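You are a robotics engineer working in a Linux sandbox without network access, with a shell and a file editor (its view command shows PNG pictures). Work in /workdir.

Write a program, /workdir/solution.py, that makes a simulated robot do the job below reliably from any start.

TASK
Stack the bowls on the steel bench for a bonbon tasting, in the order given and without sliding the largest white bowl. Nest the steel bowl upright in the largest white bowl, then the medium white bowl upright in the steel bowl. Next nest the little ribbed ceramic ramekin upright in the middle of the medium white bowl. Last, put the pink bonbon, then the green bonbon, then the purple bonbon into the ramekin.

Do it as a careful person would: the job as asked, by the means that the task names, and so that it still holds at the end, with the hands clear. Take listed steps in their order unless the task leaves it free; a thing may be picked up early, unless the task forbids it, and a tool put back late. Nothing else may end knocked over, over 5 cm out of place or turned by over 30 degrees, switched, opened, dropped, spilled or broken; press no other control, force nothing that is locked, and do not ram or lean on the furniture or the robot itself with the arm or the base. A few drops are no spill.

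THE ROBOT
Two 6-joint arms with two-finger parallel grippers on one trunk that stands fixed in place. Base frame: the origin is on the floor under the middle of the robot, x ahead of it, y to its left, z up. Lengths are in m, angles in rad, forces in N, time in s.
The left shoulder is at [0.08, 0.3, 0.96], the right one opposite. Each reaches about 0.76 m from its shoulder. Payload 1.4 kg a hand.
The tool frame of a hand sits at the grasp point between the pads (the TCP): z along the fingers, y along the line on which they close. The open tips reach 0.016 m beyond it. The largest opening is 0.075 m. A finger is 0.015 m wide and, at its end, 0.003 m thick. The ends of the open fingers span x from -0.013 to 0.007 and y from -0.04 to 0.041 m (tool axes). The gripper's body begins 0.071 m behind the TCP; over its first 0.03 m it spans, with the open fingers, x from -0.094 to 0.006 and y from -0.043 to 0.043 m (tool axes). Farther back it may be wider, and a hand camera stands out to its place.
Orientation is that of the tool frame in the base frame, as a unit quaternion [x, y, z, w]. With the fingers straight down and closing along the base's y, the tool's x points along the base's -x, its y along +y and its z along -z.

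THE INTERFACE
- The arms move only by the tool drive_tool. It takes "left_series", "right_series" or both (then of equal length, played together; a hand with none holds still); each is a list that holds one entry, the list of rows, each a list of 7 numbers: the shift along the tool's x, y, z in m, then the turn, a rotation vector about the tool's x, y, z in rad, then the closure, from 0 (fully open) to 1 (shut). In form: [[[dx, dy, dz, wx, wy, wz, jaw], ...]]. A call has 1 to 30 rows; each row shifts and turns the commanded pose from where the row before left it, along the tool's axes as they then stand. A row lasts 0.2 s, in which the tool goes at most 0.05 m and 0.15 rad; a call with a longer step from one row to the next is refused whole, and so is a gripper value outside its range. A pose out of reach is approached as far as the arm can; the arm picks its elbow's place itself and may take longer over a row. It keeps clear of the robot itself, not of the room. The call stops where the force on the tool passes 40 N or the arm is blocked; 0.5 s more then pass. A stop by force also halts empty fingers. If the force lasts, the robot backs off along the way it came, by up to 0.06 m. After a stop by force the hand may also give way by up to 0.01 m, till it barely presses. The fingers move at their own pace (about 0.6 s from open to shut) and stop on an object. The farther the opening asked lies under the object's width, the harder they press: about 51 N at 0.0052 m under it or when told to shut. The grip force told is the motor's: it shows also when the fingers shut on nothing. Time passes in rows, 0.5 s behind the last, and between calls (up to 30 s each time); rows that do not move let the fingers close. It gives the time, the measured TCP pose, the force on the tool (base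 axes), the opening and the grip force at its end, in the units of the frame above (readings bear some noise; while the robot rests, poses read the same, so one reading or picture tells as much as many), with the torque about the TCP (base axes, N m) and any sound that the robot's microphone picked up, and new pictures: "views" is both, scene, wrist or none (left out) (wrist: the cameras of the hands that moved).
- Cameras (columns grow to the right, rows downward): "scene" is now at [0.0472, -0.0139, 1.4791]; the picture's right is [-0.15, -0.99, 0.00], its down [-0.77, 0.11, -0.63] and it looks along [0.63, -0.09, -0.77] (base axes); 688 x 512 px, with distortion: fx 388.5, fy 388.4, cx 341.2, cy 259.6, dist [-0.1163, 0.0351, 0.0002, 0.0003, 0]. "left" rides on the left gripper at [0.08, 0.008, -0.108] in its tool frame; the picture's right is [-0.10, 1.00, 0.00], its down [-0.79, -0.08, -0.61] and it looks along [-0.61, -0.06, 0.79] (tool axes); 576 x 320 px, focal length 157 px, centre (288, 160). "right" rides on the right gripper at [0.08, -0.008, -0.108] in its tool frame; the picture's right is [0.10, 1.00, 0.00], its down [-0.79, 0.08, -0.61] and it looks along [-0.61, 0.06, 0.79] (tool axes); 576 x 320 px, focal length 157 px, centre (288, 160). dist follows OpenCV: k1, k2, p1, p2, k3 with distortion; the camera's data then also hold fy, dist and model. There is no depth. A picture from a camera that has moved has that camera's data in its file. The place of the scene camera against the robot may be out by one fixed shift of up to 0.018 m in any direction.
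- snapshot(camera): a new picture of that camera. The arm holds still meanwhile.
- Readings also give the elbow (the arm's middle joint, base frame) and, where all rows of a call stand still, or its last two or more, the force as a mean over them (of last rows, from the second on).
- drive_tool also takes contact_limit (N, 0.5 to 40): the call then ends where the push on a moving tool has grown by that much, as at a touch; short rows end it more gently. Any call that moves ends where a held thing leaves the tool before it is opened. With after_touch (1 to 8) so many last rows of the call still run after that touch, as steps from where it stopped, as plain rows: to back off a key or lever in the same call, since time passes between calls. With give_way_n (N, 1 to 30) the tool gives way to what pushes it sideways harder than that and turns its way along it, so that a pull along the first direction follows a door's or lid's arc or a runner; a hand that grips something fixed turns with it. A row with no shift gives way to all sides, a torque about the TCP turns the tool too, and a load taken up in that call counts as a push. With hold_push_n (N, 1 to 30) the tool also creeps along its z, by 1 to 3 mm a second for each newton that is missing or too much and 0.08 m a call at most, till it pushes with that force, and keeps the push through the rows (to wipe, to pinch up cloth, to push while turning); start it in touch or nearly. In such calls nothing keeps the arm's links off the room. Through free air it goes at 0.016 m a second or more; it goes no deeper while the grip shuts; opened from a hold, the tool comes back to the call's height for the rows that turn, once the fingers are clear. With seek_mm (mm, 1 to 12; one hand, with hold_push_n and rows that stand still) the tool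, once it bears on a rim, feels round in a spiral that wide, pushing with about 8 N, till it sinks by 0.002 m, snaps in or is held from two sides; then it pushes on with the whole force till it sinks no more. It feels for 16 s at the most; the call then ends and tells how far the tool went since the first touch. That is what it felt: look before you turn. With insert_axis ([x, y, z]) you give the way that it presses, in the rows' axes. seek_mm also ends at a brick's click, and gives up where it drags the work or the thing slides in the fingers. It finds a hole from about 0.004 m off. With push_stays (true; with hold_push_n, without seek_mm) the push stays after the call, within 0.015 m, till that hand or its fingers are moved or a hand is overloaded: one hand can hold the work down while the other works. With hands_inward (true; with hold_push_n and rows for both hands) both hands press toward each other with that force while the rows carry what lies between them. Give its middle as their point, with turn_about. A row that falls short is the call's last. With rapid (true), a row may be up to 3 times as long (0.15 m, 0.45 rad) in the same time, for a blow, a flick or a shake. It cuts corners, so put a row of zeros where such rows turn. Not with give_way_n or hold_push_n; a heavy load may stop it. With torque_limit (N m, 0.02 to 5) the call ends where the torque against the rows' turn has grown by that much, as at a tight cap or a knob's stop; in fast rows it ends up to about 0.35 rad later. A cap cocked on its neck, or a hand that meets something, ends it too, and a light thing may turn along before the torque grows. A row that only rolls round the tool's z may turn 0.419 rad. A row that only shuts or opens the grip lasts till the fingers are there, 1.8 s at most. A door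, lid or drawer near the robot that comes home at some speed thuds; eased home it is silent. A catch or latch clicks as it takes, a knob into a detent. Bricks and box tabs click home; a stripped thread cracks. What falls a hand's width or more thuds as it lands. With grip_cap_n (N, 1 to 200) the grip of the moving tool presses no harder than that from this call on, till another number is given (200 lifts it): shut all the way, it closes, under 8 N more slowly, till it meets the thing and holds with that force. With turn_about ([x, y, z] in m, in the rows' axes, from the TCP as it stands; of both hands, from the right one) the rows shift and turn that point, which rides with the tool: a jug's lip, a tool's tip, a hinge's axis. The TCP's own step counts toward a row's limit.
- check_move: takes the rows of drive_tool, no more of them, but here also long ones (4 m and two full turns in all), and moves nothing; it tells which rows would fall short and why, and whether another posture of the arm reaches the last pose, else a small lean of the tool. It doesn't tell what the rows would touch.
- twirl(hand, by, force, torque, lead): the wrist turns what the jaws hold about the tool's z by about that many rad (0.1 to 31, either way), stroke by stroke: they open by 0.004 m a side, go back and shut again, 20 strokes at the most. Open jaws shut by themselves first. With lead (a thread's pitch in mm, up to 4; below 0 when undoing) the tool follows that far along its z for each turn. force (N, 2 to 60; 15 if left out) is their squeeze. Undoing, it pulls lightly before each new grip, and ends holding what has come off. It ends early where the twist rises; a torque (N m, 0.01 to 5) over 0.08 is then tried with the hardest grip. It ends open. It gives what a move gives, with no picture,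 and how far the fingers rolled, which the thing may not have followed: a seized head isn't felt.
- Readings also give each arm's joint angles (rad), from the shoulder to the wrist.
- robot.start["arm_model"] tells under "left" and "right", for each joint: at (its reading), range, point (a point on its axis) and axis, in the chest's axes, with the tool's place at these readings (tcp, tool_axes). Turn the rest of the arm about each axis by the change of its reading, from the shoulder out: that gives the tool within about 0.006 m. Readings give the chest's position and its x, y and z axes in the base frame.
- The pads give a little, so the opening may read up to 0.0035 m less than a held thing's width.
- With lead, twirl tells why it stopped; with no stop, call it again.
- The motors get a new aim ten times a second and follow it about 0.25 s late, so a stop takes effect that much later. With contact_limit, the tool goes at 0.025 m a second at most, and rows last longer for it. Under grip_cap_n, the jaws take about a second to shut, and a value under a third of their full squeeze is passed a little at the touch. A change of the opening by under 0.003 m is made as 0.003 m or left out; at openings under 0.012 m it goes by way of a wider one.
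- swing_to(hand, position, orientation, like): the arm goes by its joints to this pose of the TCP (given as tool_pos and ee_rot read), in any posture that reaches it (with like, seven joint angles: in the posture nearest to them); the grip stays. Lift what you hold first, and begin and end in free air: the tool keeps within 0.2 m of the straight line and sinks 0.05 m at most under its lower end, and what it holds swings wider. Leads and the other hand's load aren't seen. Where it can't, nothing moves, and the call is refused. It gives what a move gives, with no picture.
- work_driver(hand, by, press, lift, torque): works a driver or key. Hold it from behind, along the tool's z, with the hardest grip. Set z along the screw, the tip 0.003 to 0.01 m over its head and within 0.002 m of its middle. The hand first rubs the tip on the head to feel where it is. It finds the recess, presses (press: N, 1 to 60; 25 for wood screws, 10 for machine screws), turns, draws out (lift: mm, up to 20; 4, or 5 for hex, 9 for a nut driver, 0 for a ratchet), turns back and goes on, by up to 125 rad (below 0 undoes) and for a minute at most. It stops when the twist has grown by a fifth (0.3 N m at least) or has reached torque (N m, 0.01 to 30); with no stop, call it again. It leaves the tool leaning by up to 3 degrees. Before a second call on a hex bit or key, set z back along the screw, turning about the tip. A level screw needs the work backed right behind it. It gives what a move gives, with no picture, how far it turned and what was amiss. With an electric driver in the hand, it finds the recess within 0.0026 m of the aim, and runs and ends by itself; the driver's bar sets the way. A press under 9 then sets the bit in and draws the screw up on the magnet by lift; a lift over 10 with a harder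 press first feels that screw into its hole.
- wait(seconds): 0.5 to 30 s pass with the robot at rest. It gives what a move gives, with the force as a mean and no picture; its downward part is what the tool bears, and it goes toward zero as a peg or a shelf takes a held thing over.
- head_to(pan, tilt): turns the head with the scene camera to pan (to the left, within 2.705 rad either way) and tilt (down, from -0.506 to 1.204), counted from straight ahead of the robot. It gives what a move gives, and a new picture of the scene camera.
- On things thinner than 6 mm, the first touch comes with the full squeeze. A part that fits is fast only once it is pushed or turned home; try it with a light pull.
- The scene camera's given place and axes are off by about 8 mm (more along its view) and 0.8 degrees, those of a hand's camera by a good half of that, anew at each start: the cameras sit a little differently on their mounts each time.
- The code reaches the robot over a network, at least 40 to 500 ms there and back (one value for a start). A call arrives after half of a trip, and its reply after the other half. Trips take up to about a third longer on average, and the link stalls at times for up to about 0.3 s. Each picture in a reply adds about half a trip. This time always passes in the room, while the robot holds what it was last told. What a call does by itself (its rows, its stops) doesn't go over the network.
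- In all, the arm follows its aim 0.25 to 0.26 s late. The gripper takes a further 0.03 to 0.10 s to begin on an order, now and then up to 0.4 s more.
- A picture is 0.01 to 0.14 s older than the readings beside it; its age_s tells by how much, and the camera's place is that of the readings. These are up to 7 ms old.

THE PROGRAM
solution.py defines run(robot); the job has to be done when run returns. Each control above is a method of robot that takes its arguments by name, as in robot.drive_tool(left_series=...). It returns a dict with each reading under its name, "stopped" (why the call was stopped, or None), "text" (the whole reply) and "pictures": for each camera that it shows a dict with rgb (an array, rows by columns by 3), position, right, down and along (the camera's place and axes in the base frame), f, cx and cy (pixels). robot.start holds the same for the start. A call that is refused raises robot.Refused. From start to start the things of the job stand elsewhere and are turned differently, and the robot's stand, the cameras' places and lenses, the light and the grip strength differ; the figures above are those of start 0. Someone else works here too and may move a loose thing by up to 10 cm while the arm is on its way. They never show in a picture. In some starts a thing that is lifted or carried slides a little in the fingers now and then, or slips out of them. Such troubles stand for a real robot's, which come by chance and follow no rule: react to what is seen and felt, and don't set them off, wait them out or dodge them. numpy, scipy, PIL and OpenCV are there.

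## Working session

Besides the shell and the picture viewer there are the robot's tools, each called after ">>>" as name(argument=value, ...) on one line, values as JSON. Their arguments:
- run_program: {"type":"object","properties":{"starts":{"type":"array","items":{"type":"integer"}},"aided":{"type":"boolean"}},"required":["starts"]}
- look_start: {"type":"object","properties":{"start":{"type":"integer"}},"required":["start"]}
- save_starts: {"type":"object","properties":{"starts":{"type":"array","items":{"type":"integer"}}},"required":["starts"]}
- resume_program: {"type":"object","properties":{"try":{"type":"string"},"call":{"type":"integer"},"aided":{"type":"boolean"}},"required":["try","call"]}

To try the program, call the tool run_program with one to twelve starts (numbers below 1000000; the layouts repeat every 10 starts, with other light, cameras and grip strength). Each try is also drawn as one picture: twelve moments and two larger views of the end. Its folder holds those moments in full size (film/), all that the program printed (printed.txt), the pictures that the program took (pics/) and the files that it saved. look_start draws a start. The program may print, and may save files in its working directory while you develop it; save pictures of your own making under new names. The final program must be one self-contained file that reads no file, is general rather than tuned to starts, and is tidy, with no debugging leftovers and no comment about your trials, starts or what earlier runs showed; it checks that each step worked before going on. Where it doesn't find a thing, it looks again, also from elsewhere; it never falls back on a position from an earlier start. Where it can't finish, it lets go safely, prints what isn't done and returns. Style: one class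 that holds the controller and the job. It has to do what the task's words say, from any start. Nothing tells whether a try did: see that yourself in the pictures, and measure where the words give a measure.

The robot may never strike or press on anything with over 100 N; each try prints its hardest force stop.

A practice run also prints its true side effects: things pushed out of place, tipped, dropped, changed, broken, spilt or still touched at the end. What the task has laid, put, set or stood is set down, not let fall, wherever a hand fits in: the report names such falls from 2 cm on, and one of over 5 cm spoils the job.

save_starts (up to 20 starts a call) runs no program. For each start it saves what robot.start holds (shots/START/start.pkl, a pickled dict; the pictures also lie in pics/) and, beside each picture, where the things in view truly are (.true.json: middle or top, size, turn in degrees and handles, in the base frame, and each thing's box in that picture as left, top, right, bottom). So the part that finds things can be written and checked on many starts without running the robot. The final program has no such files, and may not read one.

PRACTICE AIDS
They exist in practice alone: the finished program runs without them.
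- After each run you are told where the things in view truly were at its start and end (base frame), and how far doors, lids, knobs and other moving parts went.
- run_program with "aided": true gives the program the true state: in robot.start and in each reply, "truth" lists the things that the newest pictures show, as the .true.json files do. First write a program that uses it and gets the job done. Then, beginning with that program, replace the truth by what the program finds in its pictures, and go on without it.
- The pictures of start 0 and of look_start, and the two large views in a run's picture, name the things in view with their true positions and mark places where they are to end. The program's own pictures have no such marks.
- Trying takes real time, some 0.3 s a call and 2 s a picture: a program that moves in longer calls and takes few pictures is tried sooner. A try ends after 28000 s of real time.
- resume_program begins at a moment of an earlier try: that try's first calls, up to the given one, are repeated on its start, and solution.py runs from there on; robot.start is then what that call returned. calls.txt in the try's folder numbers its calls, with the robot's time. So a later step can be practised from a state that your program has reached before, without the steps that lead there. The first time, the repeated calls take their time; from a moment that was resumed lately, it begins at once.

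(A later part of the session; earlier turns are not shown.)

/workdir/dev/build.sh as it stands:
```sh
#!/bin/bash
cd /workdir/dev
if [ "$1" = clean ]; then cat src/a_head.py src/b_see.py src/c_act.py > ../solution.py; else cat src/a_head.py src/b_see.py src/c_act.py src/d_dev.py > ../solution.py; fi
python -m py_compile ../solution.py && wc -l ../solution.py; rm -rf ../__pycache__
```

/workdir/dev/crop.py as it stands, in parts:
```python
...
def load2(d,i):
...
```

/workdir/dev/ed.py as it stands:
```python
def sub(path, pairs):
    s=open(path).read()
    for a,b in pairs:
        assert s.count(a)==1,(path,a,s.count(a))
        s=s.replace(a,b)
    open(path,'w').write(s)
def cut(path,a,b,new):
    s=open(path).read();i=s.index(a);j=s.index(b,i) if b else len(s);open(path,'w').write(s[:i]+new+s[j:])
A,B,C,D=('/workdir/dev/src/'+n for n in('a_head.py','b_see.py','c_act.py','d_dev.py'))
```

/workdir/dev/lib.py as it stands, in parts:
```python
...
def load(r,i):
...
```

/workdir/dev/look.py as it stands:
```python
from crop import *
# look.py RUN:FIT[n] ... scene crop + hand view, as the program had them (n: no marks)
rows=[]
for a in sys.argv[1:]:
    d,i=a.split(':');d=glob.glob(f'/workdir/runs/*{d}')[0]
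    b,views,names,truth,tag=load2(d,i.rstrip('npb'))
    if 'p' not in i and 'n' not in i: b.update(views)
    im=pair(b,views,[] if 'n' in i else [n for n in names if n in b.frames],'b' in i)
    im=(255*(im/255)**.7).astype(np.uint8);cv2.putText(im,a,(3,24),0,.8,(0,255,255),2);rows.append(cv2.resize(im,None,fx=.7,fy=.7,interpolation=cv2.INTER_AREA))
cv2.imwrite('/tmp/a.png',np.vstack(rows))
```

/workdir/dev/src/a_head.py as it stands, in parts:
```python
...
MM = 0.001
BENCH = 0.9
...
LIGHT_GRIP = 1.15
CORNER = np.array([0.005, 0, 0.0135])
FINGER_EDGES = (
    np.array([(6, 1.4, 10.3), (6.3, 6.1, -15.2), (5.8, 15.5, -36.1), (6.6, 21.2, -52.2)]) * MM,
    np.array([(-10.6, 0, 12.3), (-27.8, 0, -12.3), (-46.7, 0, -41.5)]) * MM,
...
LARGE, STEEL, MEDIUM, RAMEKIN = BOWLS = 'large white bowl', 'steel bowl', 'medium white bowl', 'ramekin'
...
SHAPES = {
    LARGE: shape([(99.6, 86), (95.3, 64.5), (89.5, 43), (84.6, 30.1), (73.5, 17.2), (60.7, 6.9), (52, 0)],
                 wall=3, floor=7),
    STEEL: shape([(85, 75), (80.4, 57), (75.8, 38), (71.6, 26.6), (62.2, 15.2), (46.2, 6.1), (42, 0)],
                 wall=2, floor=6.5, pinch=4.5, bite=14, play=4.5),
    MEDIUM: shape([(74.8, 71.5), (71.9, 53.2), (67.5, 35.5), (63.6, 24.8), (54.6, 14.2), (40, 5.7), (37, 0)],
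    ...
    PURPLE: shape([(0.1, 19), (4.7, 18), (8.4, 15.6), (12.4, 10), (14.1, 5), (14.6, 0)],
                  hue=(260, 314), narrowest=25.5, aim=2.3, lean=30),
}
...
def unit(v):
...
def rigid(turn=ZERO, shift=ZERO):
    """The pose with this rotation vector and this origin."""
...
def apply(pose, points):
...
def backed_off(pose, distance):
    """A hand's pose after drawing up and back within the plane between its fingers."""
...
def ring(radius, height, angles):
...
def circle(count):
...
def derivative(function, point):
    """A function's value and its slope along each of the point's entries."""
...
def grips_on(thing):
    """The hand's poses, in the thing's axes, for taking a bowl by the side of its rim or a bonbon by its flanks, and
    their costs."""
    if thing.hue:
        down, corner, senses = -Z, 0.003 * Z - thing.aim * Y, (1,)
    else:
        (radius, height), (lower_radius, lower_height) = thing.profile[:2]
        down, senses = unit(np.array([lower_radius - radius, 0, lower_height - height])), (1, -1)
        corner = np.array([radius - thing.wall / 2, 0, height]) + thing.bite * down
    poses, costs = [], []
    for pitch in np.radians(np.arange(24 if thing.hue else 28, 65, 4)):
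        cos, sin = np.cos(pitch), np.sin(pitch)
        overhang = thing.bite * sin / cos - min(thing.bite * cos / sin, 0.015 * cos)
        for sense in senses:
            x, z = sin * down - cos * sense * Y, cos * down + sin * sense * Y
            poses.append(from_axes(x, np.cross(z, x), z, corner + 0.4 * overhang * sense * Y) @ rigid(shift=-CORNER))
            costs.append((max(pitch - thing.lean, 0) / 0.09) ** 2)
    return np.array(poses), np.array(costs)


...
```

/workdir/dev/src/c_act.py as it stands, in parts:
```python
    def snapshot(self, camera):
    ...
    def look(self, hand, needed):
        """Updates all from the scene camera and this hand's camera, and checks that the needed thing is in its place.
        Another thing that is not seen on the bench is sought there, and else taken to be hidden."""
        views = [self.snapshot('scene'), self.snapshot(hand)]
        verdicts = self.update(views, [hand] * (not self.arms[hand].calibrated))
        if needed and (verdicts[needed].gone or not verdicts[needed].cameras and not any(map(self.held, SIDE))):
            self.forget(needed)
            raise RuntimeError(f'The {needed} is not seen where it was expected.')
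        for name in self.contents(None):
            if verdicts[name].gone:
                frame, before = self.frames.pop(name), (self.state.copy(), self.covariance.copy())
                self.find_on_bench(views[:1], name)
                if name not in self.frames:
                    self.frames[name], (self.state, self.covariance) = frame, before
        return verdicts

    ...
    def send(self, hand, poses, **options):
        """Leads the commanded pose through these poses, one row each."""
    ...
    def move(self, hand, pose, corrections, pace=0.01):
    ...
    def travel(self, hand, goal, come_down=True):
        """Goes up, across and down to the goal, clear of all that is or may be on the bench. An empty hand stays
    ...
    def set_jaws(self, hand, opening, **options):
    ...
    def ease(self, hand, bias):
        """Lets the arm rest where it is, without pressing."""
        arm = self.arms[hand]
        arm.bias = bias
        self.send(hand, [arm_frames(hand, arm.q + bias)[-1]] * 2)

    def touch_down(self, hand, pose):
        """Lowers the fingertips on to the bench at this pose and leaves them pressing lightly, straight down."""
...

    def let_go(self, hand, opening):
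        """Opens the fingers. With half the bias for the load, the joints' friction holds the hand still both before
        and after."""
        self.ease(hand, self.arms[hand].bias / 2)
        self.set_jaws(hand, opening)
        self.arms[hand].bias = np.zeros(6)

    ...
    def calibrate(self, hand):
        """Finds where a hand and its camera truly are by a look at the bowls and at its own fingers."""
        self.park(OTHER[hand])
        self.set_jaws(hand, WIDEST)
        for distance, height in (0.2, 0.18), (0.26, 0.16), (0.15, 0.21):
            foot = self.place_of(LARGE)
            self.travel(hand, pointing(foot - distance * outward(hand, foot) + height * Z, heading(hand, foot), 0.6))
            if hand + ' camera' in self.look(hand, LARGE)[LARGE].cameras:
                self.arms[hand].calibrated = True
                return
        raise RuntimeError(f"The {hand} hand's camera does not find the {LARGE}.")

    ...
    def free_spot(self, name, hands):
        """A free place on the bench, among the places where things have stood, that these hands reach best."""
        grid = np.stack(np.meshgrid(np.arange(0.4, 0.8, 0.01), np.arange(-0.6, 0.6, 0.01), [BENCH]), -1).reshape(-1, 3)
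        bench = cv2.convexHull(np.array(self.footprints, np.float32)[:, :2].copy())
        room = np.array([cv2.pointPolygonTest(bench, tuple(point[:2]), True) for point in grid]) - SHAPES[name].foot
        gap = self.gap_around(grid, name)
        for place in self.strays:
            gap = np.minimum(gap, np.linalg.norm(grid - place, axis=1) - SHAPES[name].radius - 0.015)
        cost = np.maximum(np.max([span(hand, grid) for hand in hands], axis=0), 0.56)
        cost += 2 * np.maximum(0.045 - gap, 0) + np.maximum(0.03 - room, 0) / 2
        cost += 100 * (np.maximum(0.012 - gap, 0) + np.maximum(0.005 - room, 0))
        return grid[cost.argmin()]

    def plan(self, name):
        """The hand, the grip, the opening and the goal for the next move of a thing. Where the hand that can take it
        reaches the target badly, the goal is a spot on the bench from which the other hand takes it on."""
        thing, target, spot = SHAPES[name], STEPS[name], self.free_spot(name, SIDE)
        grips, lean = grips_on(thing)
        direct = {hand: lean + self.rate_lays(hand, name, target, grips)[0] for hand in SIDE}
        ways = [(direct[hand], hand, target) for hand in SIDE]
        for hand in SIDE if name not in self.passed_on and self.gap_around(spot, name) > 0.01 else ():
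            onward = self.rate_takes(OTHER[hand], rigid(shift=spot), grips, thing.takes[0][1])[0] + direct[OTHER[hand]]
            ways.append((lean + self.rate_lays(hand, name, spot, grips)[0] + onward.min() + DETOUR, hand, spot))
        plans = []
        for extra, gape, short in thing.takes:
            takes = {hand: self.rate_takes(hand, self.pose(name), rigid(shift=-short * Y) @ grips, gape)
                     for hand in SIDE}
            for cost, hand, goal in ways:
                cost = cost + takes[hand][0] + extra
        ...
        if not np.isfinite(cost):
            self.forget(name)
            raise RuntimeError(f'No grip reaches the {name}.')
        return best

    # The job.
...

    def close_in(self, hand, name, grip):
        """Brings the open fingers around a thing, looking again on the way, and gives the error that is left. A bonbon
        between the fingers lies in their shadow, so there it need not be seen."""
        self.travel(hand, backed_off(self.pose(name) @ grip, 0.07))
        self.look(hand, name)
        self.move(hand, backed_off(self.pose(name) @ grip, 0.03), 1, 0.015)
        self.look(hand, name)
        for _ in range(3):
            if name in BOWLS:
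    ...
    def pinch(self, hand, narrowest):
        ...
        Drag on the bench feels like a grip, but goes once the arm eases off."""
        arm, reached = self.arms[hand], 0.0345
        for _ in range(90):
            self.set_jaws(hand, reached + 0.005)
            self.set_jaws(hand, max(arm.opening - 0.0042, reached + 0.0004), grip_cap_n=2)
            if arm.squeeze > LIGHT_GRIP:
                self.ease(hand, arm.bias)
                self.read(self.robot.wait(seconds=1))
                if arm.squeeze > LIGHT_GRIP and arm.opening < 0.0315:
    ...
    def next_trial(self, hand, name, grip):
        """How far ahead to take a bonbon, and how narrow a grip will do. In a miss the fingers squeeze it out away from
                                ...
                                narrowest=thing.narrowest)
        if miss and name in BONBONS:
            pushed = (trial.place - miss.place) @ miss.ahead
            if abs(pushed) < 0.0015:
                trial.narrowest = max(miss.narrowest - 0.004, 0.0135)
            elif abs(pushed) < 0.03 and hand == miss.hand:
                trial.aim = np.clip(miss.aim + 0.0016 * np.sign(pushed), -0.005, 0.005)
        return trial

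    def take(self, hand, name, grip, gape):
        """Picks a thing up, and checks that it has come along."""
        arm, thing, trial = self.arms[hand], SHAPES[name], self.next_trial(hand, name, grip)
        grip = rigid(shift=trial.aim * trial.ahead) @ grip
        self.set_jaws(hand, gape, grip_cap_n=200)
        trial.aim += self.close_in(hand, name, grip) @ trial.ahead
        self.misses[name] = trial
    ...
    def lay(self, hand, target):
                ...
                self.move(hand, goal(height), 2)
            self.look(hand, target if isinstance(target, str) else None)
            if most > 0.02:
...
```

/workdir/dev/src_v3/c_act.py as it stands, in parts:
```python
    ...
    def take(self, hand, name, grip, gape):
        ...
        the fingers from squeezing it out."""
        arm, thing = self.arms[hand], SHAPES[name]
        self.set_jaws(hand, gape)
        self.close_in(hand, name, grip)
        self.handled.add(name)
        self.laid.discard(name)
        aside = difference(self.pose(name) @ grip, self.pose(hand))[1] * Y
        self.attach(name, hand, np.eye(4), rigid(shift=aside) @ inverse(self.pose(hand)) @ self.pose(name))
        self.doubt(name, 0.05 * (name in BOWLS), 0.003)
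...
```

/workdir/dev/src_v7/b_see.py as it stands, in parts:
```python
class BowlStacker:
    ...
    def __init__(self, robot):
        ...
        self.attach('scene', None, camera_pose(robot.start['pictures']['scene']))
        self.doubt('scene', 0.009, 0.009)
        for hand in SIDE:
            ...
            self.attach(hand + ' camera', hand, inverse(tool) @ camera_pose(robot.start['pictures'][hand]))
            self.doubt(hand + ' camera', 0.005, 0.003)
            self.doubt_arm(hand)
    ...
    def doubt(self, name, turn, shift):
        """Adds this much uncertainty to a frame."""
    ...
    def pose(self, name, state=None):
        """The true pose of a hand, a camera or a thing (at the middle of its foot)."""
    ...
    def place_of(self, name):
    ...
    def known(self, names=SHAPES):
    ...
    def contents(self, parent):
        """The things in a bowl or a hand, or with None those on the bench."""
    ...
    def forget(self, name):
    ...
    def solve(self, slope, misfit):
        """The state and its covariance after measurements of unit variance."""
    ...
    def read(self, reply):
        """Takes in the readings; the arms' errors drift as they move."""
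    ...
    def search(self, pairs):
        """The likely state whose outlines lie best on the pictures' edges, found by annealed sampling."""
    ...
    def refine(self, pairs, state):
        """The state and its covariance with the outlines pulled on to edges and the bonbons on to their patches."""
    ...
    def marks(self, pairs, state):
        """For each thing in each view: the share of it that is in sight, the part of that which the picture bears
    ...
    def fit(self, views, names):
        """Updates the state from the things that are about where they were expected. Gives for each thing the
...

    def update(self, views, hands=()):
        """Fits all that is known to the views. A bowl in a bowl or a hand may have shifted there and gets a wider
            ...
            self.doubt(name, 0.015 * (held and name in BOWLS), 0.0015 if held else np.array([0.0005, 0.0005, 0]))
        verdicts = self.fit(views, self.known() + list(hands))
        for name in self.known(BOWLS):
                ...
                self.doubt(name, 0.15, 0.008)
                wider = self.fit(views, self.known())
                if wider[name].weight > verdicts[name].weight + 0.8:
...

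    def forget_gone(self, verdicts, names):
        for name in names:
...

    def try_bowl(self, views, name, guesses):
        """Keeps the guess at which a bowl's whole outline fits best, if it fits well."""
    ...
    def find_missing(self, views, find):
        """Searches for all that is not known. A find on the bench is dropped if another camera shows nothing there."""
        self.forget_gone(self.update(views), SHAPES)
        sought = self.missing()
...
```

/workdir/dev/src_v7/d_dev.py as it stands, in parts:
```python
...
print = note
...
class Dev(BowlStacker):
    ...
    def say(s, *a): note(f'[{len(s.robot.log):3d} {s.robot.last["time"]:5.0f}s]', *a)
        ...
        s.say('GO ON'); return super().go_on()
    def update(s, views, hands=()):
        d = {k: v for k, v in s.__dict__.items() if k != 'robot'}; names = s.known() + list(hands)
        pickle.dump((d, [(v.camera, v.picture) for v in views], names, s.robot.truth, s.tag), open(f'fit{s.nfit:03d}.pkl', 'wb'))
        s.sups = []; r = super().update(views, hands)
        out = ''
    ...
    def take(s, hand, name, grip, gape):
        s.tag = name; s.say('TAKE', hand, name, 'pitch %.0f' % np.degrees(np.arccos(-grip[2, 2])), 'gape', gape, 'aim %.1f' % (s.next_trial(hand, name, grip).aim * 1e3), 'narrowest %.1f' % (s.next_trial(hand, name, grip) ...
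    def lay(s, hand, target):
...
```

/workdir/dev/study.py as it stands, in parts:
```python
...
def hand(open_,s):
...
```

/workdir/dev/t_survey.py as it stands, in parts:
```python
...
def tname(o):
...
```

```bash
cd /workdir/dev; cat lib.py | head -30; cat > reg2.py <<'EOF'
from crop import *
from t_survey import tname
import re
rows=[]
bad={('36','right'),('42','right'),('42','left'),('44','left'),('45','left')}
def touch(b,hand,sig,dbt):
    h,slope=derivative(lambda s: apply(b.pose(hand,s),CORNER[None])[...,2],b.state)
    b.doubt(hand,0,dbt)
    b.state,b.covariance=b.solve(slope/sig,(BENCH+.003-h)/sig); return h[0]-BENCH-.003
for d in sorted(glob.glob('/workdir/runs/03[47]_start*')):
    lines=open(d+'/dev.txt').read().split('\n'); L=pickle.load(open(d+'/log.pkl','rb')); hand=name=None
    for i,l in enumerate(lines):
        m=re.search(r'TAKE (\w+) (\w+ \w+) pitch (\d+)',l)
        if m: hand,name,pitch=m.groups()
        if 'CLOSED IN' in l and 'bonbon' in name and (d[-2:],hand) not in bad:
            k=int(re.search(r'fit(\d+)',lines[i-1]).group(1))
            j=next((j for j in range(i,len(lines)) if 'PINCHED' in lines[j] or 'TAKE' in lines[j]),None)
            if j is None or 'TAKE' in lines[j]: continue
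            c0,c1=int(l[1:].split()[0]),int(lines[j][1:].split()[0])
            T=lambda c:next((np.array(o['centre']) for o in L[c-1][2].get('truth',[]) if tname(o)==name),None)
            if T(c0) is None or T(c1) is None: continue
            res=[]
            for mode in None,(.0008,0),(.0008,.001),(.0005,.002):
                b,views,*_=load2(d,k)
                if mode: pre=touch(b,hand,*mode)
                b.update(views)
                P=b.pose(hand); a=unit(P[:3,2]*[1,1,0]); corner=apply(P,CORNER[None])[0]-b.place_of(name)
                res+=[corner@a*1e3,corner[2]*1e3-3]
            ok='True' in lines[j] and not any('does not hold' in x for x in lines[j:j+4])
            rows.append((d[-2:],name[:3],hand[0],int(pitch),ok,(T(c1)-T(c0))@a*1e3,float(lines[j].split('PINCHED')[1].split()[1])*ok,pre*1e3,*res))
pickle.dump(rows,open('reg2.pkl','wb'))
for r in sorted(rows,key=lambda r:(r[1],r[0])): print(*r[:4],int(r[4]),' '.join(f'{x:5.1f}' for x in r[5:]))
EOF
./build.sh; time python reg2.py
```

```text
import os;os.environ['OMP_NUM_THREADS']='1';os.environ['OPENBLAS_NUM_THREADS']='1'
import pickle,json,glob,time,sys
exec(open('/workdir/dev/src/a_head.py').read()+open('/workdir/dev/src/b_see.py').read()+open('/workdir/dev/src/c_act.py').read())
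np.set_printoptions(precision=2,suppress=True,linewidth=200)
def rundir(r): return glob.glob(f'/workdir/runs/{int(r):03d}_*')[0]
def load(r,i):
    d,pics,names,truth,tag=pickle.load(open(f'{rundir(r)}/fit{int(i):03d}.pkl','rb'))
    b=BowlStacker.__new__(BowlStacker);b.__dict__.update(d);views=[]
    for c,p in pics:
        v=make_view(c,p);v.picture=p;views.append(v)
    return b,views,names,truth,tag
def draw(b,v,names,k=2,balls=False,state=None):
    state=b.state if state is None else state
    im=cv2.resize(v.picture['rgb'][...,::-1].copy(),None,fx=k,fy=k,interpolation=cv2.INTER_CUBIC)
    P=lambda p:tuple(np.rint(np.clip((p+.5)*k-.5,-1e4,1e4)).astype(int).tolist())
    if balls:
        B=b.robot_balls(state);L=apply(inverse(b.pose(v.camera,state)),B[:,:3])
        for l,r in zip(L,B[:,3]):
            if l[2]>.05 and r>.012: cv2.circle(im,P(to_pixels(v,l)),int(r/l[2]*v.focal[0]*k),(255,200,0),1)
    for c in b.contours([(v,n) for n in names],state):
        for p,h in zip(c.pixels,edge_distance(v,c.pixels,c.normals)<1.2): cv2.circle(im,P(p),1,(0,255,0) if h else (0,0,255),-1)
    for n in set(names)&set(BONBONS):
        if apply(inverse(b.pose(v.camera,state))@b.pose(n,state),ZERO[None])[0,2]>.03:
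            H=cv2.convexHull(b.project(v,n,skin(SHAPES[n]),state).astype(np.float32))[:,0];cv2.polylines(im,[np.array([P(p) for p in H])],True,(0,255,255),1)
    return im
def pair(b,views,names,balls=False,state=None):
    ims=[draw(b,v,names,2,balls and v.camera=='scene',state) for v in views]
    c=to_pixels(views[0],apply(inverse(b.pose('scene')),np.array([[.62,0,.93]])))[0]*2
    y=int(np.clip(c[1]-320,0,ims[0].shape[0]-640));x=int(np.clip(c[0]-450,0,ims[0].shape[1]-900))
    out=[ims[0][y:y+640,x:x+900]]+[i[::-1,::-1][:,126:1026] for i in ims[1:]]
1491 ../solution.py
30 gre l 44 1   0.8  27.9  -0.9  -3.5  -1.0  -3.9  -0.3  -4.0  -0.3  -4.1  -0.1
31 gre l 44 1   0.1  29.2  -1.7  -2.8  -1.9  -3.7  -0.7  -3.9  -0.7  -4.7  -0.3
31 gre r 48 1   0.3  26.9  -0.4  -1.0  -0.7  -1.1  -0.4  -0.8  -0.4  -0.4  -0.2
32 gre l 48 1  -0.3  26.8   0.2  -3.4  -0.3  -3.6  -0.1  -3.7  -0.1  -3.9  -0.0
33 gre l 48 0  -0.7   0.0  -1.1  -4.0  -0.7  -4.4  -0.3  -4.4  -0.3  -4.4  -0.2
33 gre l 48 1  -1.5  27.3  -2.5  -2.9  -2.3  -5.5  -0.4  -5.2  -0.3  -5.2  -0.1
34 gre r 44 1   0.5  27.9   1.3  -1.8   2.1  -1.0   1.1  -1.0   1.1  -0.6   0.8
35 gre l 44 1   0.9  26.2  -3.2  -3.7  -2.1  -5.3  -0.6  -5.2  -0.5  -5.6  -0.3
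35 gre r 44 1  -0.3  27.6  -0.7  -2.1  -1.2  -2.2  -0.7  -2.1  -0.7  -1.9  -0.4
37 gre l 48 1  -0.8  27.5  -2.3  -5.2  -0.9  -5.9  -0.3  -5.7  -0.3  -5.6  -0.2
38 gre l 44 1   0.3  26.6  -3.1  -1.6  -2.0  -3.3  -0.4  -3.2  -0.4  -3.2  -0.2
38 gre r 44 1   1.4  26.6  -2.5  -1.7  -1.7  -1.9  -0.9  -2.3  -0.6  -2.3  -0.3
39 gre l 44 1   0.0  29.2  -3.0  -3.3  -1.7  -5.3  -0.4  -5.4  -0.4  -5.7  -0.2
39 gre r 44 1   0.8  28.1  -2.5  -2.2  -2.3  -2.3  -1.4  -2.4  -1.4  -2.5  -0.8
40 gre l 36 1   0.7  29.2  -1.4  -3.1  -1.4  -3.9  -0.2  -4.0  -0.2  -4.2  -0.1
41 gre l 44 1   0.1  27.5  -0.2  -3.8  -0.1  -4.3   0.2  -4.5   0.2  -4.9   0.3
41 gre r 48 1   0.0  27.5  -0.4  -1.0  -1.2  -1.6  -0.3  -1.5  -0.3  -0.1  -0.3
43 gre l 40 1   0.0  28.1  -1.4  -1.8  -1.7  -3.2  -0.4  -3.1  -0.4  -3.2  -0.3
44 gre r 44 1   0.0  27.0   4.7  -2.3   4.7   0.5   1.8   0.7   1.8   1.7   1.0
47 gre l 44 1  -0.7  27.4  -0.0  -3.6  -0.6  -4.0  -0.2  -4.0  -0.2  -4.0  -0.1
48 gre l 44 1   0.3  28.0  -3.2  -4.4  -1.4  -5.5  -0.2  -5.4  -0.2  -5.4  -0.0
48 gre r 44 1  -0.1  28.3  -1.1  -4.1  -1.4  -4.1  -0.8  -4.0  -0.8  -3.8  -0.4
49 gre l 44 1  -0.7  28.0  -2.3  -2.8  -1.8  -3.2  -0.5  -3.3  -0.5  -3.4  -0.2
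49 gre r 44 1  -0.5  28.8  -0.5  -0.6   0.0  -0.6   0.1  -0.6   0.1  -0.5   0.1
30 pin r 48 1   0.8  27.4   0.5  -0.9   1.3  -0.6   0.9  -0.6   0.9  -0.4   0.7
31 pin r 48 1  -0.6  27.2   3.2  -1.4   4.2  -0.1   2.1   0.1   2.1   1.4   1.3
32 pin r 48 1  -0.0  27.9   1.5  -2.9   1.3  -2.4   0.8  -2.6   0.8  -2.8   0.6
33 pin r 48 1   0.0  28.7  -1.4  -0.9  -0.1  -1.0   0.2  -1.1   0.2  -1.1   0.3
34 pin r 48 1   0.0  28.6   0.9  -1.6   0.8  -1.5   0.5  -1.6   0.5  -1.7   0.4
35 pin r 48 1   0.5  30.4   2.3  -0.5   1.7  -0.1   1.2  -0.0   1.2   0.1   0.9
37 pin r 48 1  -0.1  27.9  -1.7  -1.7   1.0  -1.6   0.8  -1.3   0.8  -1.0   0.8
38 pin r 48 1   0.0  28.9  -0.4  -2.0  -0.0  -2.2   0.2  -2.2   0.2  -2.4   0.3
39 pin r 48 1   0.8  30.3   0.1  -1.2   0.6  -1.1   0.4  -1.0   0.4  -0.9   0.3
40 pin r 48 1  -0.2  28.0   1.0   1.1   1.8   1.5   1.1   1.6   1.1   1.9   0.7
41 pin r 48 1  -0.6  27.2   1.5   2.9   3.7   3.8   1.7   4.1   1.6   5.5   1.0
43 pin r 48 1  -0.0  28.4  -1.0   2.3   0.0   2.3   0.1   2.4   0.1   2.6   0.1
44 pin r 48 1   0.2  28.4   1.0  -0.1   1.1   0.1   0.6   0.1   0.6   0.2   0.4
44 pin r 44 1   0.8  28.1   1.8   0.1   2.1   1.2   1.0   1.2   1.0   1.6   0.6
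45 pin r 48 1   0.5  30.6   1.4  -0.1   3.2   1.0   1.5   1.3   1.5   2.7   0.9
47 pin r 32 1   0.8  27.4  -0.4   2.4   3.1   3.7   0.9   4.0   0.9   4.9   0.6
48 pin r 48 1   0.4  29.1   0.8   0.4   0.7   0.6   0.4   0.6   0.4   0.8   0.4
49 pin r 48 1   1.2  30.2   0.5  -0.2   2.2   0.6   1.2   0.4   1.3   0.5   0.9
30 pur l 28 1   1.0  27.7  -0.1  -1.8   0.0  -1.9   0.1  -1.9   0.2  -1.9   0.2
31 pur l 36 1   1.7  27.9  -1.3  -0.7  -0.8  -1.3  -0.2  -1.5  -0.2  -1.9   0.1
32 pur r 40 1   0.6  27.7  -2.0  -1.2  -0.7  -1.4  -0.3  -1.4  -0.3  -1.3  -0.1
33 pur r 40 0   0.7   0.0   0.7  -3.5  -0.2  -3.6  -0.0  -3.2   0.0  -3.0   0.1
33 pur l 24 0  -2.7   0.0   0.5   1.2   0.8   1.6   0.2   1.6   0.2   1.7   0.2
33 pur l 24 0   0.3   0.0   0.5  -3.5   0.6  -3.2   0.2  -3.2   0.2  -3.2   0.1
33 pur r 40 0  -2.1   0.0   0.8   3.3  -0.1   3.2  -0.1   3.4  -0.1   3.5  -0.0
33 pur r 40 0  -7.8   0.0   1.0  -1.5   1.1  -1.0   0.5  -1.0   0.5  -0.8   0.3
33 pur r 40 0  -1.5   0.0  -0.4  -1.0  -0.5  -1.2  -0.3  -1.1  -0.3  -0.9  -0.2
33 pur r 40 0  13.0   0.0   0.1  -3.7  -0.3  -3.8  -0.2  -3.7  -0.2  -3.5  -0.1
33 pur r 40 0 -14.1   0.0   1.0  -1.1   0.2  -1.0   0.0  -0.8   0.0  -0.6  -0.0
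33 pur r 40 0  13.0   0.0  -0.6  -6.0  -0.1  -6.0  -0.1  -6.1  -0.1  -6.1  -0.1
33 pur r 40 1   0.7  27.6  -0.4  -3.2   0.4  -3.0   0.1  -2.9   0.1  -2.8  -0.0
34 pur r 48 1   0.0  28.1  -0.9  -2.9  -0.6  -2.8  -0.2  -2.9  -0.3  -2.9  -0.2
35 pur l 32 0   2.2   0.0  -1.8  -2.6  -1.3  -3.7  -0.3  -3.8  -0.2  -4.2   0.0
35 pur l 32 0  -0.4   0.0  -1.9  -0.0  -1.4  -1.0  -0.2  -1.1  -0.1  -1.5   0.0
35 pur l 32 0  -0.4   0.0  -1.6  -5.0  -1.1  -5.8  -0.1  -5.9  -0.1  -6.1   0.1
35 pur l 32 0   5.7   0.0  -0.5  -6.6  -0.4  -7.1   0.0  -7.1   0.0  -7.2   0.1
35 pur l 32 1   0.6  25.5  -2.7  -4.1  -1.9  -5.3  -0.2  -5.4  -0.2  -5.7   0.0
35 pur r 36 1   0.3  27.6   0.3  -1.4  -0.7  -1.5  -0.4  -1.6  -0.4  -1.7  -0.3
37 pur l 32 0  -2.8   0.0   2.0  -1.7   1.7  -0.8   0.5  -0.7   0.5  -0.4   0.3
37 pur l 32 1  -2.2  25.9   2.0  -3.9   1.7  -2.9   0.5  -2.8   0.4  -2.5   0.3
38 pur l 32 0  -0.1   0.0  -2.6  -1.2  -1.2  -2.3  -0.1  -2.2  -0.1  -2.3   0.1
38 pur l 32 1   0.5  28.1  -2.5   1.8  -0.8   1.1  -0.2   1.1  -0.2   0.9  -0.1
38 pur r 44 1   0.0  26.3  -1.1  -0.9  -1.2  -1.1  -0.7  -0.8  -0.6  -0.7  -0.4
39 pur r 36 1  -0.7  26.6   0.4  -3.4  -0.2  -3.5   0.1  -3.6   0.1  -3.6   0.2
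40 pur l 32 1   0.3  28.0  -1.7  -2.8  -1.5  -3.7  -0.2  -3.8  -0.2  -4.1  -0.1
41 pur l 36 1  -0.1  27.9  -0.8  -2.4   0.2  -2.5   0.3  -2.6   0.3  -2.7   0.4
43 pur l 28 0   1.8   0.0  -1.5  -2.6  -1.0  -3.4  -0.0  -3.5  -0.0  -3.7   0.1
43 pur l 28 1   0.1  27.7   0.9  -3.5   1.0  -2.8   0.2  -2.7   0.1  -2.6   0.1
44 pur r 48 1   0.2  29.3  -0.6  -3.5  -0.5  -3.6  -0.1  -3.6  -0.1  -3.8   0.0
48 pur l 32 0   1.4   0.0  -2.5  -3.3  -2.2  -5.1  -0.4  -4.9  -0.4  -5.1  -0.1
48 pur l 32 0   2.2   0.0  -4.2  -1.3  -2.8  -3.7  -0.6  -3.5  -0.6  -3.7  -0.2
48 pur l 32 0   2.2   0.0  -4.9  -1.7  -3.6  -4.3  -0.9  -4.2  -0.9  -4.4  -0.4
48 pur l 32 0   1.9   0.0  -6.0   0.5  -3.3  -2.0  -0.9  -1.9  -0.9  -2.2  -0.4
48 pur l 32 0   0.3   0.0  -5.5   1.5  -4.1  -1.4  -1.1  -1.4  -1.1  -1.8  -0.5
48 pur l 32 0   4.0   0.0  -4.2  -2.3  -3.5  -5.1  -0.9  -4.9  -0.9  -5.1  -0.4
48 pur l 32 0   4.7   0.0  -3.9  -1.7  -3.2  -4.2  -0.8  -4.1  -0.8  -4.4  -0.4
48 pur l 32 0   3.1   0.0  -3.7   0.4  -2.3  -1.0  -0.8  -1.0  -0.7  -1.3  -0.4
48 pur l 32 1   1.4  28.0  -3.0   1.6  -1.8   0.3  -0.5   0.3  -0.5   0.2  -0.2
48 pur r 40 1  -0.8  28.0  -1.8  -1.8  -1.8  -2.3  -1.0  -2.1  -1.0  -1.9  -0.6
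49 pur r 36 1   0.0  26.7   0.7  -1.3   0.3  -1.3   0.3  -1.3   0.3  -1.3   0.2
real	2m20.859s
user	2m21.372s
sys	0m1.147s
```

```bash
cd /workdir/dev; cp -r src src_v7b; cat > e20.py <<'EOF'
from ed import *
sub(A,[("hue=(260, 314), narrowest=25.5, aim=2.3, lean=30)","hue=(260, 314), narrowest=25.5, aim=1.8, lean=30)"),
("CORNER = np.array([0.005, 0, 0.0135])\n","CORNER = np.array([0.005, 0, 0.0135])\nCORNER_HEIGHT = 0.003  # over the bench when the fingertips rest on it\n"),
("down, corner, senses = -Z, 0.003 * Z - thing.aim * Y, (1,)","down, corner, senses = -Z, CORNER_HEIGHT * Z - thing.aim * Y, (1,)")])
sub(B,[("self.doubt('scene', 0.009, 0.009)","self.doubt('scene', 0.009, 0.012)"),
("self.doubt(hand + ' camera', 0.005, 0.003)","self.doubt(hand + ' camera', 0.005, np.array([0.003, 0.003, 0.0065]))"),
("    def update(self, views, hands=()):","    def update(self, views):"),
("self.fit(views, self.known() + list(hands))","self.fit(views, self.known())"),
("""    def forget_gone(self""",'''    def fit_fingers(self, hand, view, least):
        """Updates the place of a hand's camera from the hand's own fingers, and tells whether they fit this well."""
        pairs = [(view, hand)]
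        state, covariance = self.refine(pairs, self.search(pairs))
        found = any(mark.support > least for mark in self.marks(pairs, state))
        if found:
            self.state, self.covariance = state, covariance
        return found

    def fit_touch(self, hand):
        """Takes in that a hand's fingertips rest on the bench, unless they are too far from it for that."""
        height, slope = derivative(lambda state: apply(self.pose(hand, state), CORNER[None])[..., 2], self.state)
        misfit = BENCH + CORNER_HEIGHT - height
        if abs(misfit[0]) < 0.007:
            self.state, self.covariance = self.solve(slope / MM, misfit / MM)

    def forget_gone(self'''),
("""                self.forget(name)
            else:
                self.footprints += list(self.place_of(name) + ring(SHAPES[name].foot, 0, circle(12)))
""","""                self.forget(name)
"""),
("""    def try_bowl(self""",'''    def footprint(self, name):
        return self.place_of(name) + ring(SHAPES[name].foot, 0, circle(12))

    def try_bowl(self''')])
sub(C,[("self.update(views, [hand] * (not self.arms[hand].calibrated))","self.update(views)"),
("""        arm.bias = bias

    def let_go""","""        arm.bias = bias
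        self.fit_touch(hand)

    def let_go"""),
('''        """Finds where a hand and its camera truly are by a look at the bowls and at its own fingers."""''','''        """Finds where a hand and its camera truly are by a look at its own fingers and at the bowls."""'''),
("""        for distance, height in (0.2, 0.18), (0.26, 0.16), (0.15, 0.21):
""","""        for distance, height, least in (0.2, 0.18, 0.68), (0.26, 0.16, 0.62), (0.15, 0.21, 0.5):
"""),
("""            if hand + ' camera' in self.look(hand, LARGE)[LARGE].cameras:
""","""            fingers_seen = self.fit_fingers(hand, self.snapshot(hand), least)
            if fingers_seen and hand + ' camera' in self.look(hand, LARGE)[LARGE].cameras:
"""),
("""camera does not find the {LARGE}.")""","""camera does not find its fingers and the {LARGE}.")"""),
("""        bench = cv2.convexHull(np.array(self.footprints, np.float32)[:, :2].copy())
""","""        footprints = np.vstack(self.footprints + [self.footprint(other) for other in self.contents(None)])
        bench = cv2.convexHull(footprints[:, :2].astype(np.float32))
"""),
("np.maximum(0.03 - room, 0) / 2","np.maximum(0.04 - room, 0) / 2"),
("np.maximum(0.005 - room, 0))","np.maximum(0.012 - room, 0))"),
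('''    def close_in(self, hand, name, grip):
        """Brings the open fingers around a thing, looking again on the way, and gives the error that is left. A bonbon
        between the fingers lies in their shadow, so there it need not be seen."""
        self.travel(hand, backed_off(self.pose(name) @ grip, 0.07))
        self.look(hand, name)
        self.move(hand, backed_off(self.pose(name) @ grip, 0.03), 1, 0.015)
        self.look(hand, name)
''','''    def approach(self, hand, name, grip):
        """Brings the hand near to a thing, looking again on the way."""
        self.travel(hand, backed_off(self.pose(name) @ grip, 0.07))
        self.look(hand, name)
        self.move(hand, backed_off(self.pose(name) @ grip, 0.03), 1, 0.015)
        self.look(hand, name)

    def close_in(self, hand, name, grip):
        """Brings the open fingers around a thing and gives the error that is left. A bonbon between the fingers lies
        in their shadow, so there it need not be seen."""
'''),
("""        arm, reached = self.arms[hand], 0.0345
        for _ in range(90):
            self.set_jaws(hand, reached + 0.005)
""","""        arm, reached = self.arms[hand], 0.0345
        pressing = arm.command
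        for _ in range(90):
            self.set_jaws(hand, reached + 0.005)
            if not np.allclose(arm.command, pressing):
                self.send(hand, [pressing] * 2)
"""),
("""        if miss and name in BONBONS:
            pushed = (trial.place - miss.place) @ miss.ahead
            if abs(pushed) < 0.0015:
                trial.narrowest = max(miss.narrowest - 0.004, 0.0135)
            elif abs(pushed) < 0.03 and hand == miss.hand:
                trial.aim = np.clip(miss.aim + 0.0016 * np.sign(pushed), -0.005, 0.005)
""","""        if miss and name in BONBONS:
            pushed = (trial.place - miss.place) @ miss.ahead
            if abs(pushed) < 0.0015:
                trial.narrowest = max(miss.narrowest - 0.004, 0.0135)
            if abs(pushed) < 0.03 and hand == miss.hand:
                trial.aim = np.clip(miss.aim + np.clip(pushed, -0.0016, 0.0016), -0.005, 0.005)
"""),
("""        arm, thing, trial = self.arms[hand], SHAPES[name], self.next_trial(hand, name, grip)
        grip = rigid(shift=trial.aim * trial.ahead) @ grip
        self.set_jaws(hand, gape, grip_cap_n=200)
""","""        arm, thing = self.arms[hand], SHAPES[name]
        self.set_jaws(hand, gape, grip_cap_n=200)
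        self.approach(hand, name, grip)
        self.footprints += [self.footprint(name)] * (name in self.contents(None))
        trial = self.next_trial(hand, name, grip)
        grip = rigid(shift=trial.aim * trial.ahead) @ grip
"""),
("self.look(hand, target if isinstance(target, str) else None)","self.look(hand, LARGE if isinstance(target, str) else None)"),
])
sub(D,[("def update(s, views, hands=()):","def update(s, views):"),("names = s.known() + list(hands)","names = s.known()"),("super().update(views, hands)","super().update(views)"),
(""", 'aim %.1f' % (s.next_trial(hand, name, grip).aim * 1e3), 'narrowest %.1f' % (s.next_trial(hand, name, grip).narrowest * 1e3)); return""","); return"),
("    def let_go(s","""    def next_trial(s, hand, name, grip):
        t = super().next_trial(hand, name, grip); m = s.misses.get(name)
        if m: s.say(f'    TRIAL pushed {(t.place - m.place) @ m.ahead * 1e3:.1f} aim {t.aim * 1e3:.1f} narrowest {t.narrowest * 1e3:.1f}')
        return t
    def fit_fingers(s, hand, view, least):
        pickle.dump(({k: v for k, v in s.__dict__.items() if k != 'robot'}, [(view.camera, view.picture)], [hand], s.robot.truth, s.tag), open(f'fing{hand}{least}.pkl', 'wb'))
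        r = super().fit_fingers(hand, view, least); s.say('  FINGERS', hand, r, [round(v, 2) for v in s.sups[-1].values()], s.state[s.slot[hand + ' camera']] * 1e3); return r
    def fit_touch(s, hand):
        z = lambda: (apply(s.pose(hand), CORNER[None])[0, 2] - BENCH - CORNER_HEIGHT) * 1e3
        a = z(); super().fit_touch(hand); s.say(f'    touch {a:.1f} -> {z():.1f}')
    def let_go(s""")])
EOF
python e20.py && ./build.sh; cat t_plan.py | head -40; cat t_survey.py | head -40; grep -n "fit2[0-9]\|fit1[6-9]\|PEER\|SLIP\|!!" /workdir/runs/037_start46/dev.txt | head -40
```

```text
1531 ../solution.py
from t_survey import *
def layout(i):
    T={}
    for j in range(i%10,40,10):
        for f in glob.glob(f'../shots/{j}/pics/*.true.json'):
            for o in json.load(open(f))['things']:
                if tname(o): T.setdefault(tname(o),o['centre'])
    return T
if __name__=='__main__':
  for i in map(int,sys.argv[1:]):
    s=pickle.load(open(f'../shots/{i}/start.pkl','rb'));T=layout(i)
    b=BowlStacker(SimpleNamespace(start=s));print('LAYOUT',i,' '.join(f'{k[:3]} {v[0]:.2f},{v[1]:.2f}' for k,v in T.items()))
    for n in T: b.stand(n,np.array(T[n]));b.footprints+=list(b.place_of(n)+ring(SHAPES[n].foot,0,circle(12)))
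    for n,tg in STEPS.items():
        if n not in T: b.nest(n,tg,ZERO,0.001);continue
        while b.frames[n].parent!=tg:
            t=time.time()
            try: h,g,gape,goal=b.plan(n)
            except RuntimeError as e: print(e);b.nest(n,tg,ZERO,0.001);break
            t=time.time()-t
            P=b.pose(n)@g;ct=b.rate_takes(h,b.pose(n),g[None],gape)[0][0];b.attach(n,h,np.eye(4));c,r=b.rate_lays(h,n,goal,g[None]);r=r[0];Q=rigid(shift=b.seat(goal))@r@g
            pit=lambda P:np.degrees(np.arccos(-P[2,2]))
            print(f' {n[:6]:6} {h:5} {goal if not isinstance(goal,str) else ""} take c{ct:.1f} pitch {pit(P):.0f} g{gape*1e3:.0f} | lay c{c[0]:.1f} pitch {pit(Q):.0f} tilt {np.degrees(np.arccos(min(r[2,2],1))):.0f} off {(r[:3,3]*1e3).round(0)} {t:.1f}s')
            if isinstance(goal,str): b.nest(n,tg,r[:3,3]*(n in BONBONS),0.001)
            else: b.stand(n,goal);b.passed_on.add(n)
from lib import *
def tname(o):
    n=o['name']
    if n=='mixing bowl': return LARGE if o['size'][0]>.19 else STEEL
    if o['centre'][0]>.77 and 'bonbon' in n: return None
    return {'weighing bowl':MEDIUM,'ramekin':RAMEKIN,'heart bonbon':PINK,'pointed bonbon':GREEN,'domed bonbon':PURPLE}.get(n)
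if __name__=='__main__':
  for i in range(int(sys.argv[1]),int(sys.argv[2])):
    s=pickle.load(open(f'../shots/{i}/start.pkl','rb'));T={tname(o):o for o in json.load(open(glob.glob(f'../shots/{i}/pics/*scene*.true.json')[0]))['things']}
    b=BowlStacker(SimpleNamespace(start=s));t=time.time();v=make_view('scene',s['pictures']['scene'])
    b.find_missing([v],b.find_on_bench);b.find_strays(v);V=b.update([v])
    off=b.place_of(LARGE)[:2]-T[LARGE]['centre'][:2] if LARGE in b.frames else 0
    out=f'{i:2d} {time.time()-t:.1f}s g{v.grain:.2f} st{len(b.strays)}'
    for n in SHAPES:
        out+=f' | {n[:3]} '+(('%3.0f %3.0f'%tuple((b.place_of(n)[:2]-T[n]['centre'][:2]-off*(n!=LARGE))*1e3) if n in T else '  ?   ?')+' %.2f'%V[n].support if n in b.frames else ' -- missing ' if n in T else ' -- (hidden)')
    print(out)
55:   !! 75 drive_tool stopped in row 10 (left hand): the held thing left the tool; the commanded pose is now the measured one {}
63:[ 82   120s]   fit16 lar 81 ste 71 ram 88 pin 100 gre 100 pur 100
64:[ 82   120s] PEER in_bowls right
66:[ 86   129s]   fit17 lar 89/78 ste 85/82 ram 85/- pin -/100 gre 100/- pur 100/100
68:[ 91   142s]   fit18 lar 94 ste 74 ram 88 pin 100 gre 100 pur 100
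69:[ 96   148s]   fit19 lar 89 ste 77 ram 81 pin 100 gre 100 pur 100
70:[ 98   152s] PEER on_bench left
72:[101   157s]   fit20 lar 94/62 ste 82/56 ram 85/100 pin 100/- gre 100/100 pur 100/100
74:[102   163s] PEER on_bench right
76:[105   168s]   fit21 lar 91/90 ste 80/70 ram 85/82 pin 100/100 gre 100/100 pur 100/100
80:[107   174s]   fit22 lar 93 ste 78 ram 85 pin 100 gre 100 pur 100
81:[107   174s] PEER in_bowls right
83:[111   184s]   fit23 lar 90/78 ste 86/83 ram 88/- pin -/100 gre 100/- pur 100/100
84:[111   184s]   fit24 lar 90/79 ste 86/86 med 67/84 ram 88/- pin -/100 gre 100/- pur 100/100 | med err [ -17.8 -154.2    2.2] tilt 9/45 rel [ 16.0 149.0  11.0] lar [639.0 -16.0]
89:[117   202s]   fit25 lar 96/38x ste 77/- med 51/38x ram 91/82 pin 100/- gre 100/100 pur 100/0x | ram err [-3.6  2.0 -0.3] tilt 0/0 rel [-29.0 415.0 -20.0] lar [639.0 -16.0]
91:[120   206s]   fit26 lar 94/56 ste 75/- med 49/13x ram -/81 pin 100/- gre 100/100 pur 100/0x | ram err [-3.8  1.6 -0.2] tilt 0/0 rel [-29.0 415.0 -20.0] lar [639.0 -16.0]
93:[126   212s]   fit27 lar 93/56 ste 75/- med 51/17x ram -/79 pin 100/- gre 100/100 pur 100/0x | ram err [-3.7  1.7 -0.2] tilt 0/0 rel [-29.0 415.0 -20.0] lar [639.0 -16.0]
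95:[129   215s]   fit28 lar 94/50 ste 77/- med 45/15x ram -/69 pin 100/- gre 100/100 pur 100/0x | ram err [-4.0  2.0 -0.1] tilt 0/0 rel [-29.0 415.0 -20.0] lar [639.0 -16.0]
99:[133   219s]   fit29 lar 94/53 ste 77/- med 52/7x ram 36x/57 pin 100/- gre 100/100 pur 100/0x | ram err [-3.8  0.9 -0.6] tilt 3/1 rel [-30.0 411.0   2.0] lar [639.0 -16.0]
126:[162   269s] PEER in_bowls right
133:[178   302s] PEER on_bench left
137:[182   314s] PEER on_bench right
155:[200   354s] PEER in_bowls right
162:[216   387s] PEER on_bench left
166:[220   398s] PEER on_bench right
173:[225   410s] PEER in_bowls right
179:[241   442s] PEER on_bench left
183:[245   453s] PEER on_bench right
190:[250   465s] PEER in_bowls right
196:[266   496s] PEER on_bench left
200:[270   508s] PEER on_bench right
207:[275   519s] PEER in_bowls right
213:[291   551s] PEER on_bench left
217:[295   562s] PEER on_bench right
224:[300   574s] PEER in_bowls right
230:[316   605s] PEER on_bench left
234:[320   617s] PEER on_bench right
```

```bash
cd /workdir/dev; sed -n 44,62p /workdir/runs/037_start46/dev.txt | cut -c1-220; python look.py 037_start46:20n 037_start46:21n 037_start46:24
```

```text
[ 59    88s]   fit12 lar 99/79 ste 75/68 med 87/87 pin 100/- gre 100/- pur 100/- | med err [-2.9  1.7  0.2] tilt 0/0 rel [ 32.0 217.0  -8.0] lar [638.0 -10.0]
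[ 61    92s]     move l to [594.8 170.1 996.9] miss [-1.6  1.3 -0.4] 0.1deg lean 0 calls 2 bias [ 3  0 -5 -1  4  0]
[ 63    92s]   fit13 lar 98/79 ste 76/- med 79/71 pin 100/- gre 100/- pur 100/100 | med err [-2.7  1.9  0.2] tilt 0/0 rel [ 32.0 217.0  -8.0] lar [638.0 -10.0]
[ 67    98s]     move l to [604.1 166.3 968.6] miss [-0.8  0.5 -0.5] 0.3deg lean 0 calls 4 bias [ 3  2 -1  0  3  2]
[ 69    98s]   fit14 lar 98/74 ste 76/- med 86/82 pin 100/- gre 100/100 pur 100/100 | med err [-2.8  1.6  0.2] tilt 0/0 rel [ 32.0 217.0  -8.0] lar [638.0 -10.0]
[ 69    98s]     CLOSED IN along -1.5 side -0.9 up -0.4
[ 70   100s]     jaws l 0.0 -> 5.5 F 52.4 moved [0.9 0.1 1.1]
[ 72   102s]     move l to [603.4 166.6 994.3] miss [-0.5  0.6 -0.6] 0.2deg lean 0 calls 2 bias [  3 -12 -15 -32  -1  -9]
[ 74   102s]   fit15 lar 97/71 ste 77/- med 84/81 pin 100/- gre 100/- pur 100/100 | med err [-2.8  1.1 -0.1] tilt 3/3 rel [ 30.0 213.0  12.0] lar [638.0 -10.0]
[ 74   102s] LAY left medium white bowl steel bowl
[ 74   102s]   release cost 1.4 at [3.5 0.0 4.1] tilt 0
   !! 75 drive_tool stopped in row 10 (left hand): the held thing left the tool; the commanded pose is now the measured one {}
The left arm stopped: stopped in row 10 (left hand): the held thing left the tool; the commanded pose is now the measured one
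[ 76   107s] GO ON
[ 77   108s]     ease, moved [ 2.3 -1.1  4.7] bias [  1.3  -5.8  -7.5 -16.1  -0.7  -4.3]
[ 78   109s]     jaws l 5.0 -> 5.9 F 0.1 moved [-0.4 -0.1 -0.4]
[ 78   109s]     let go, moved [ 1.9 -1.2  4.3]
[ 79   111s]     move l to [ 575.9   52.8 1134.4] miss [-0.4  0.1 -3.8] 0.3deg lean 0 calls 1 bias [ 0  2 -9  5 -1 -1]
[ 81   120s]     move l to [ 250.0  550.0 1100.0] miss [-0.7 -0.5  2.1] 0.1deg lean 0 calls 2 bias [ 0  2 -4  1 -2 -1]
```

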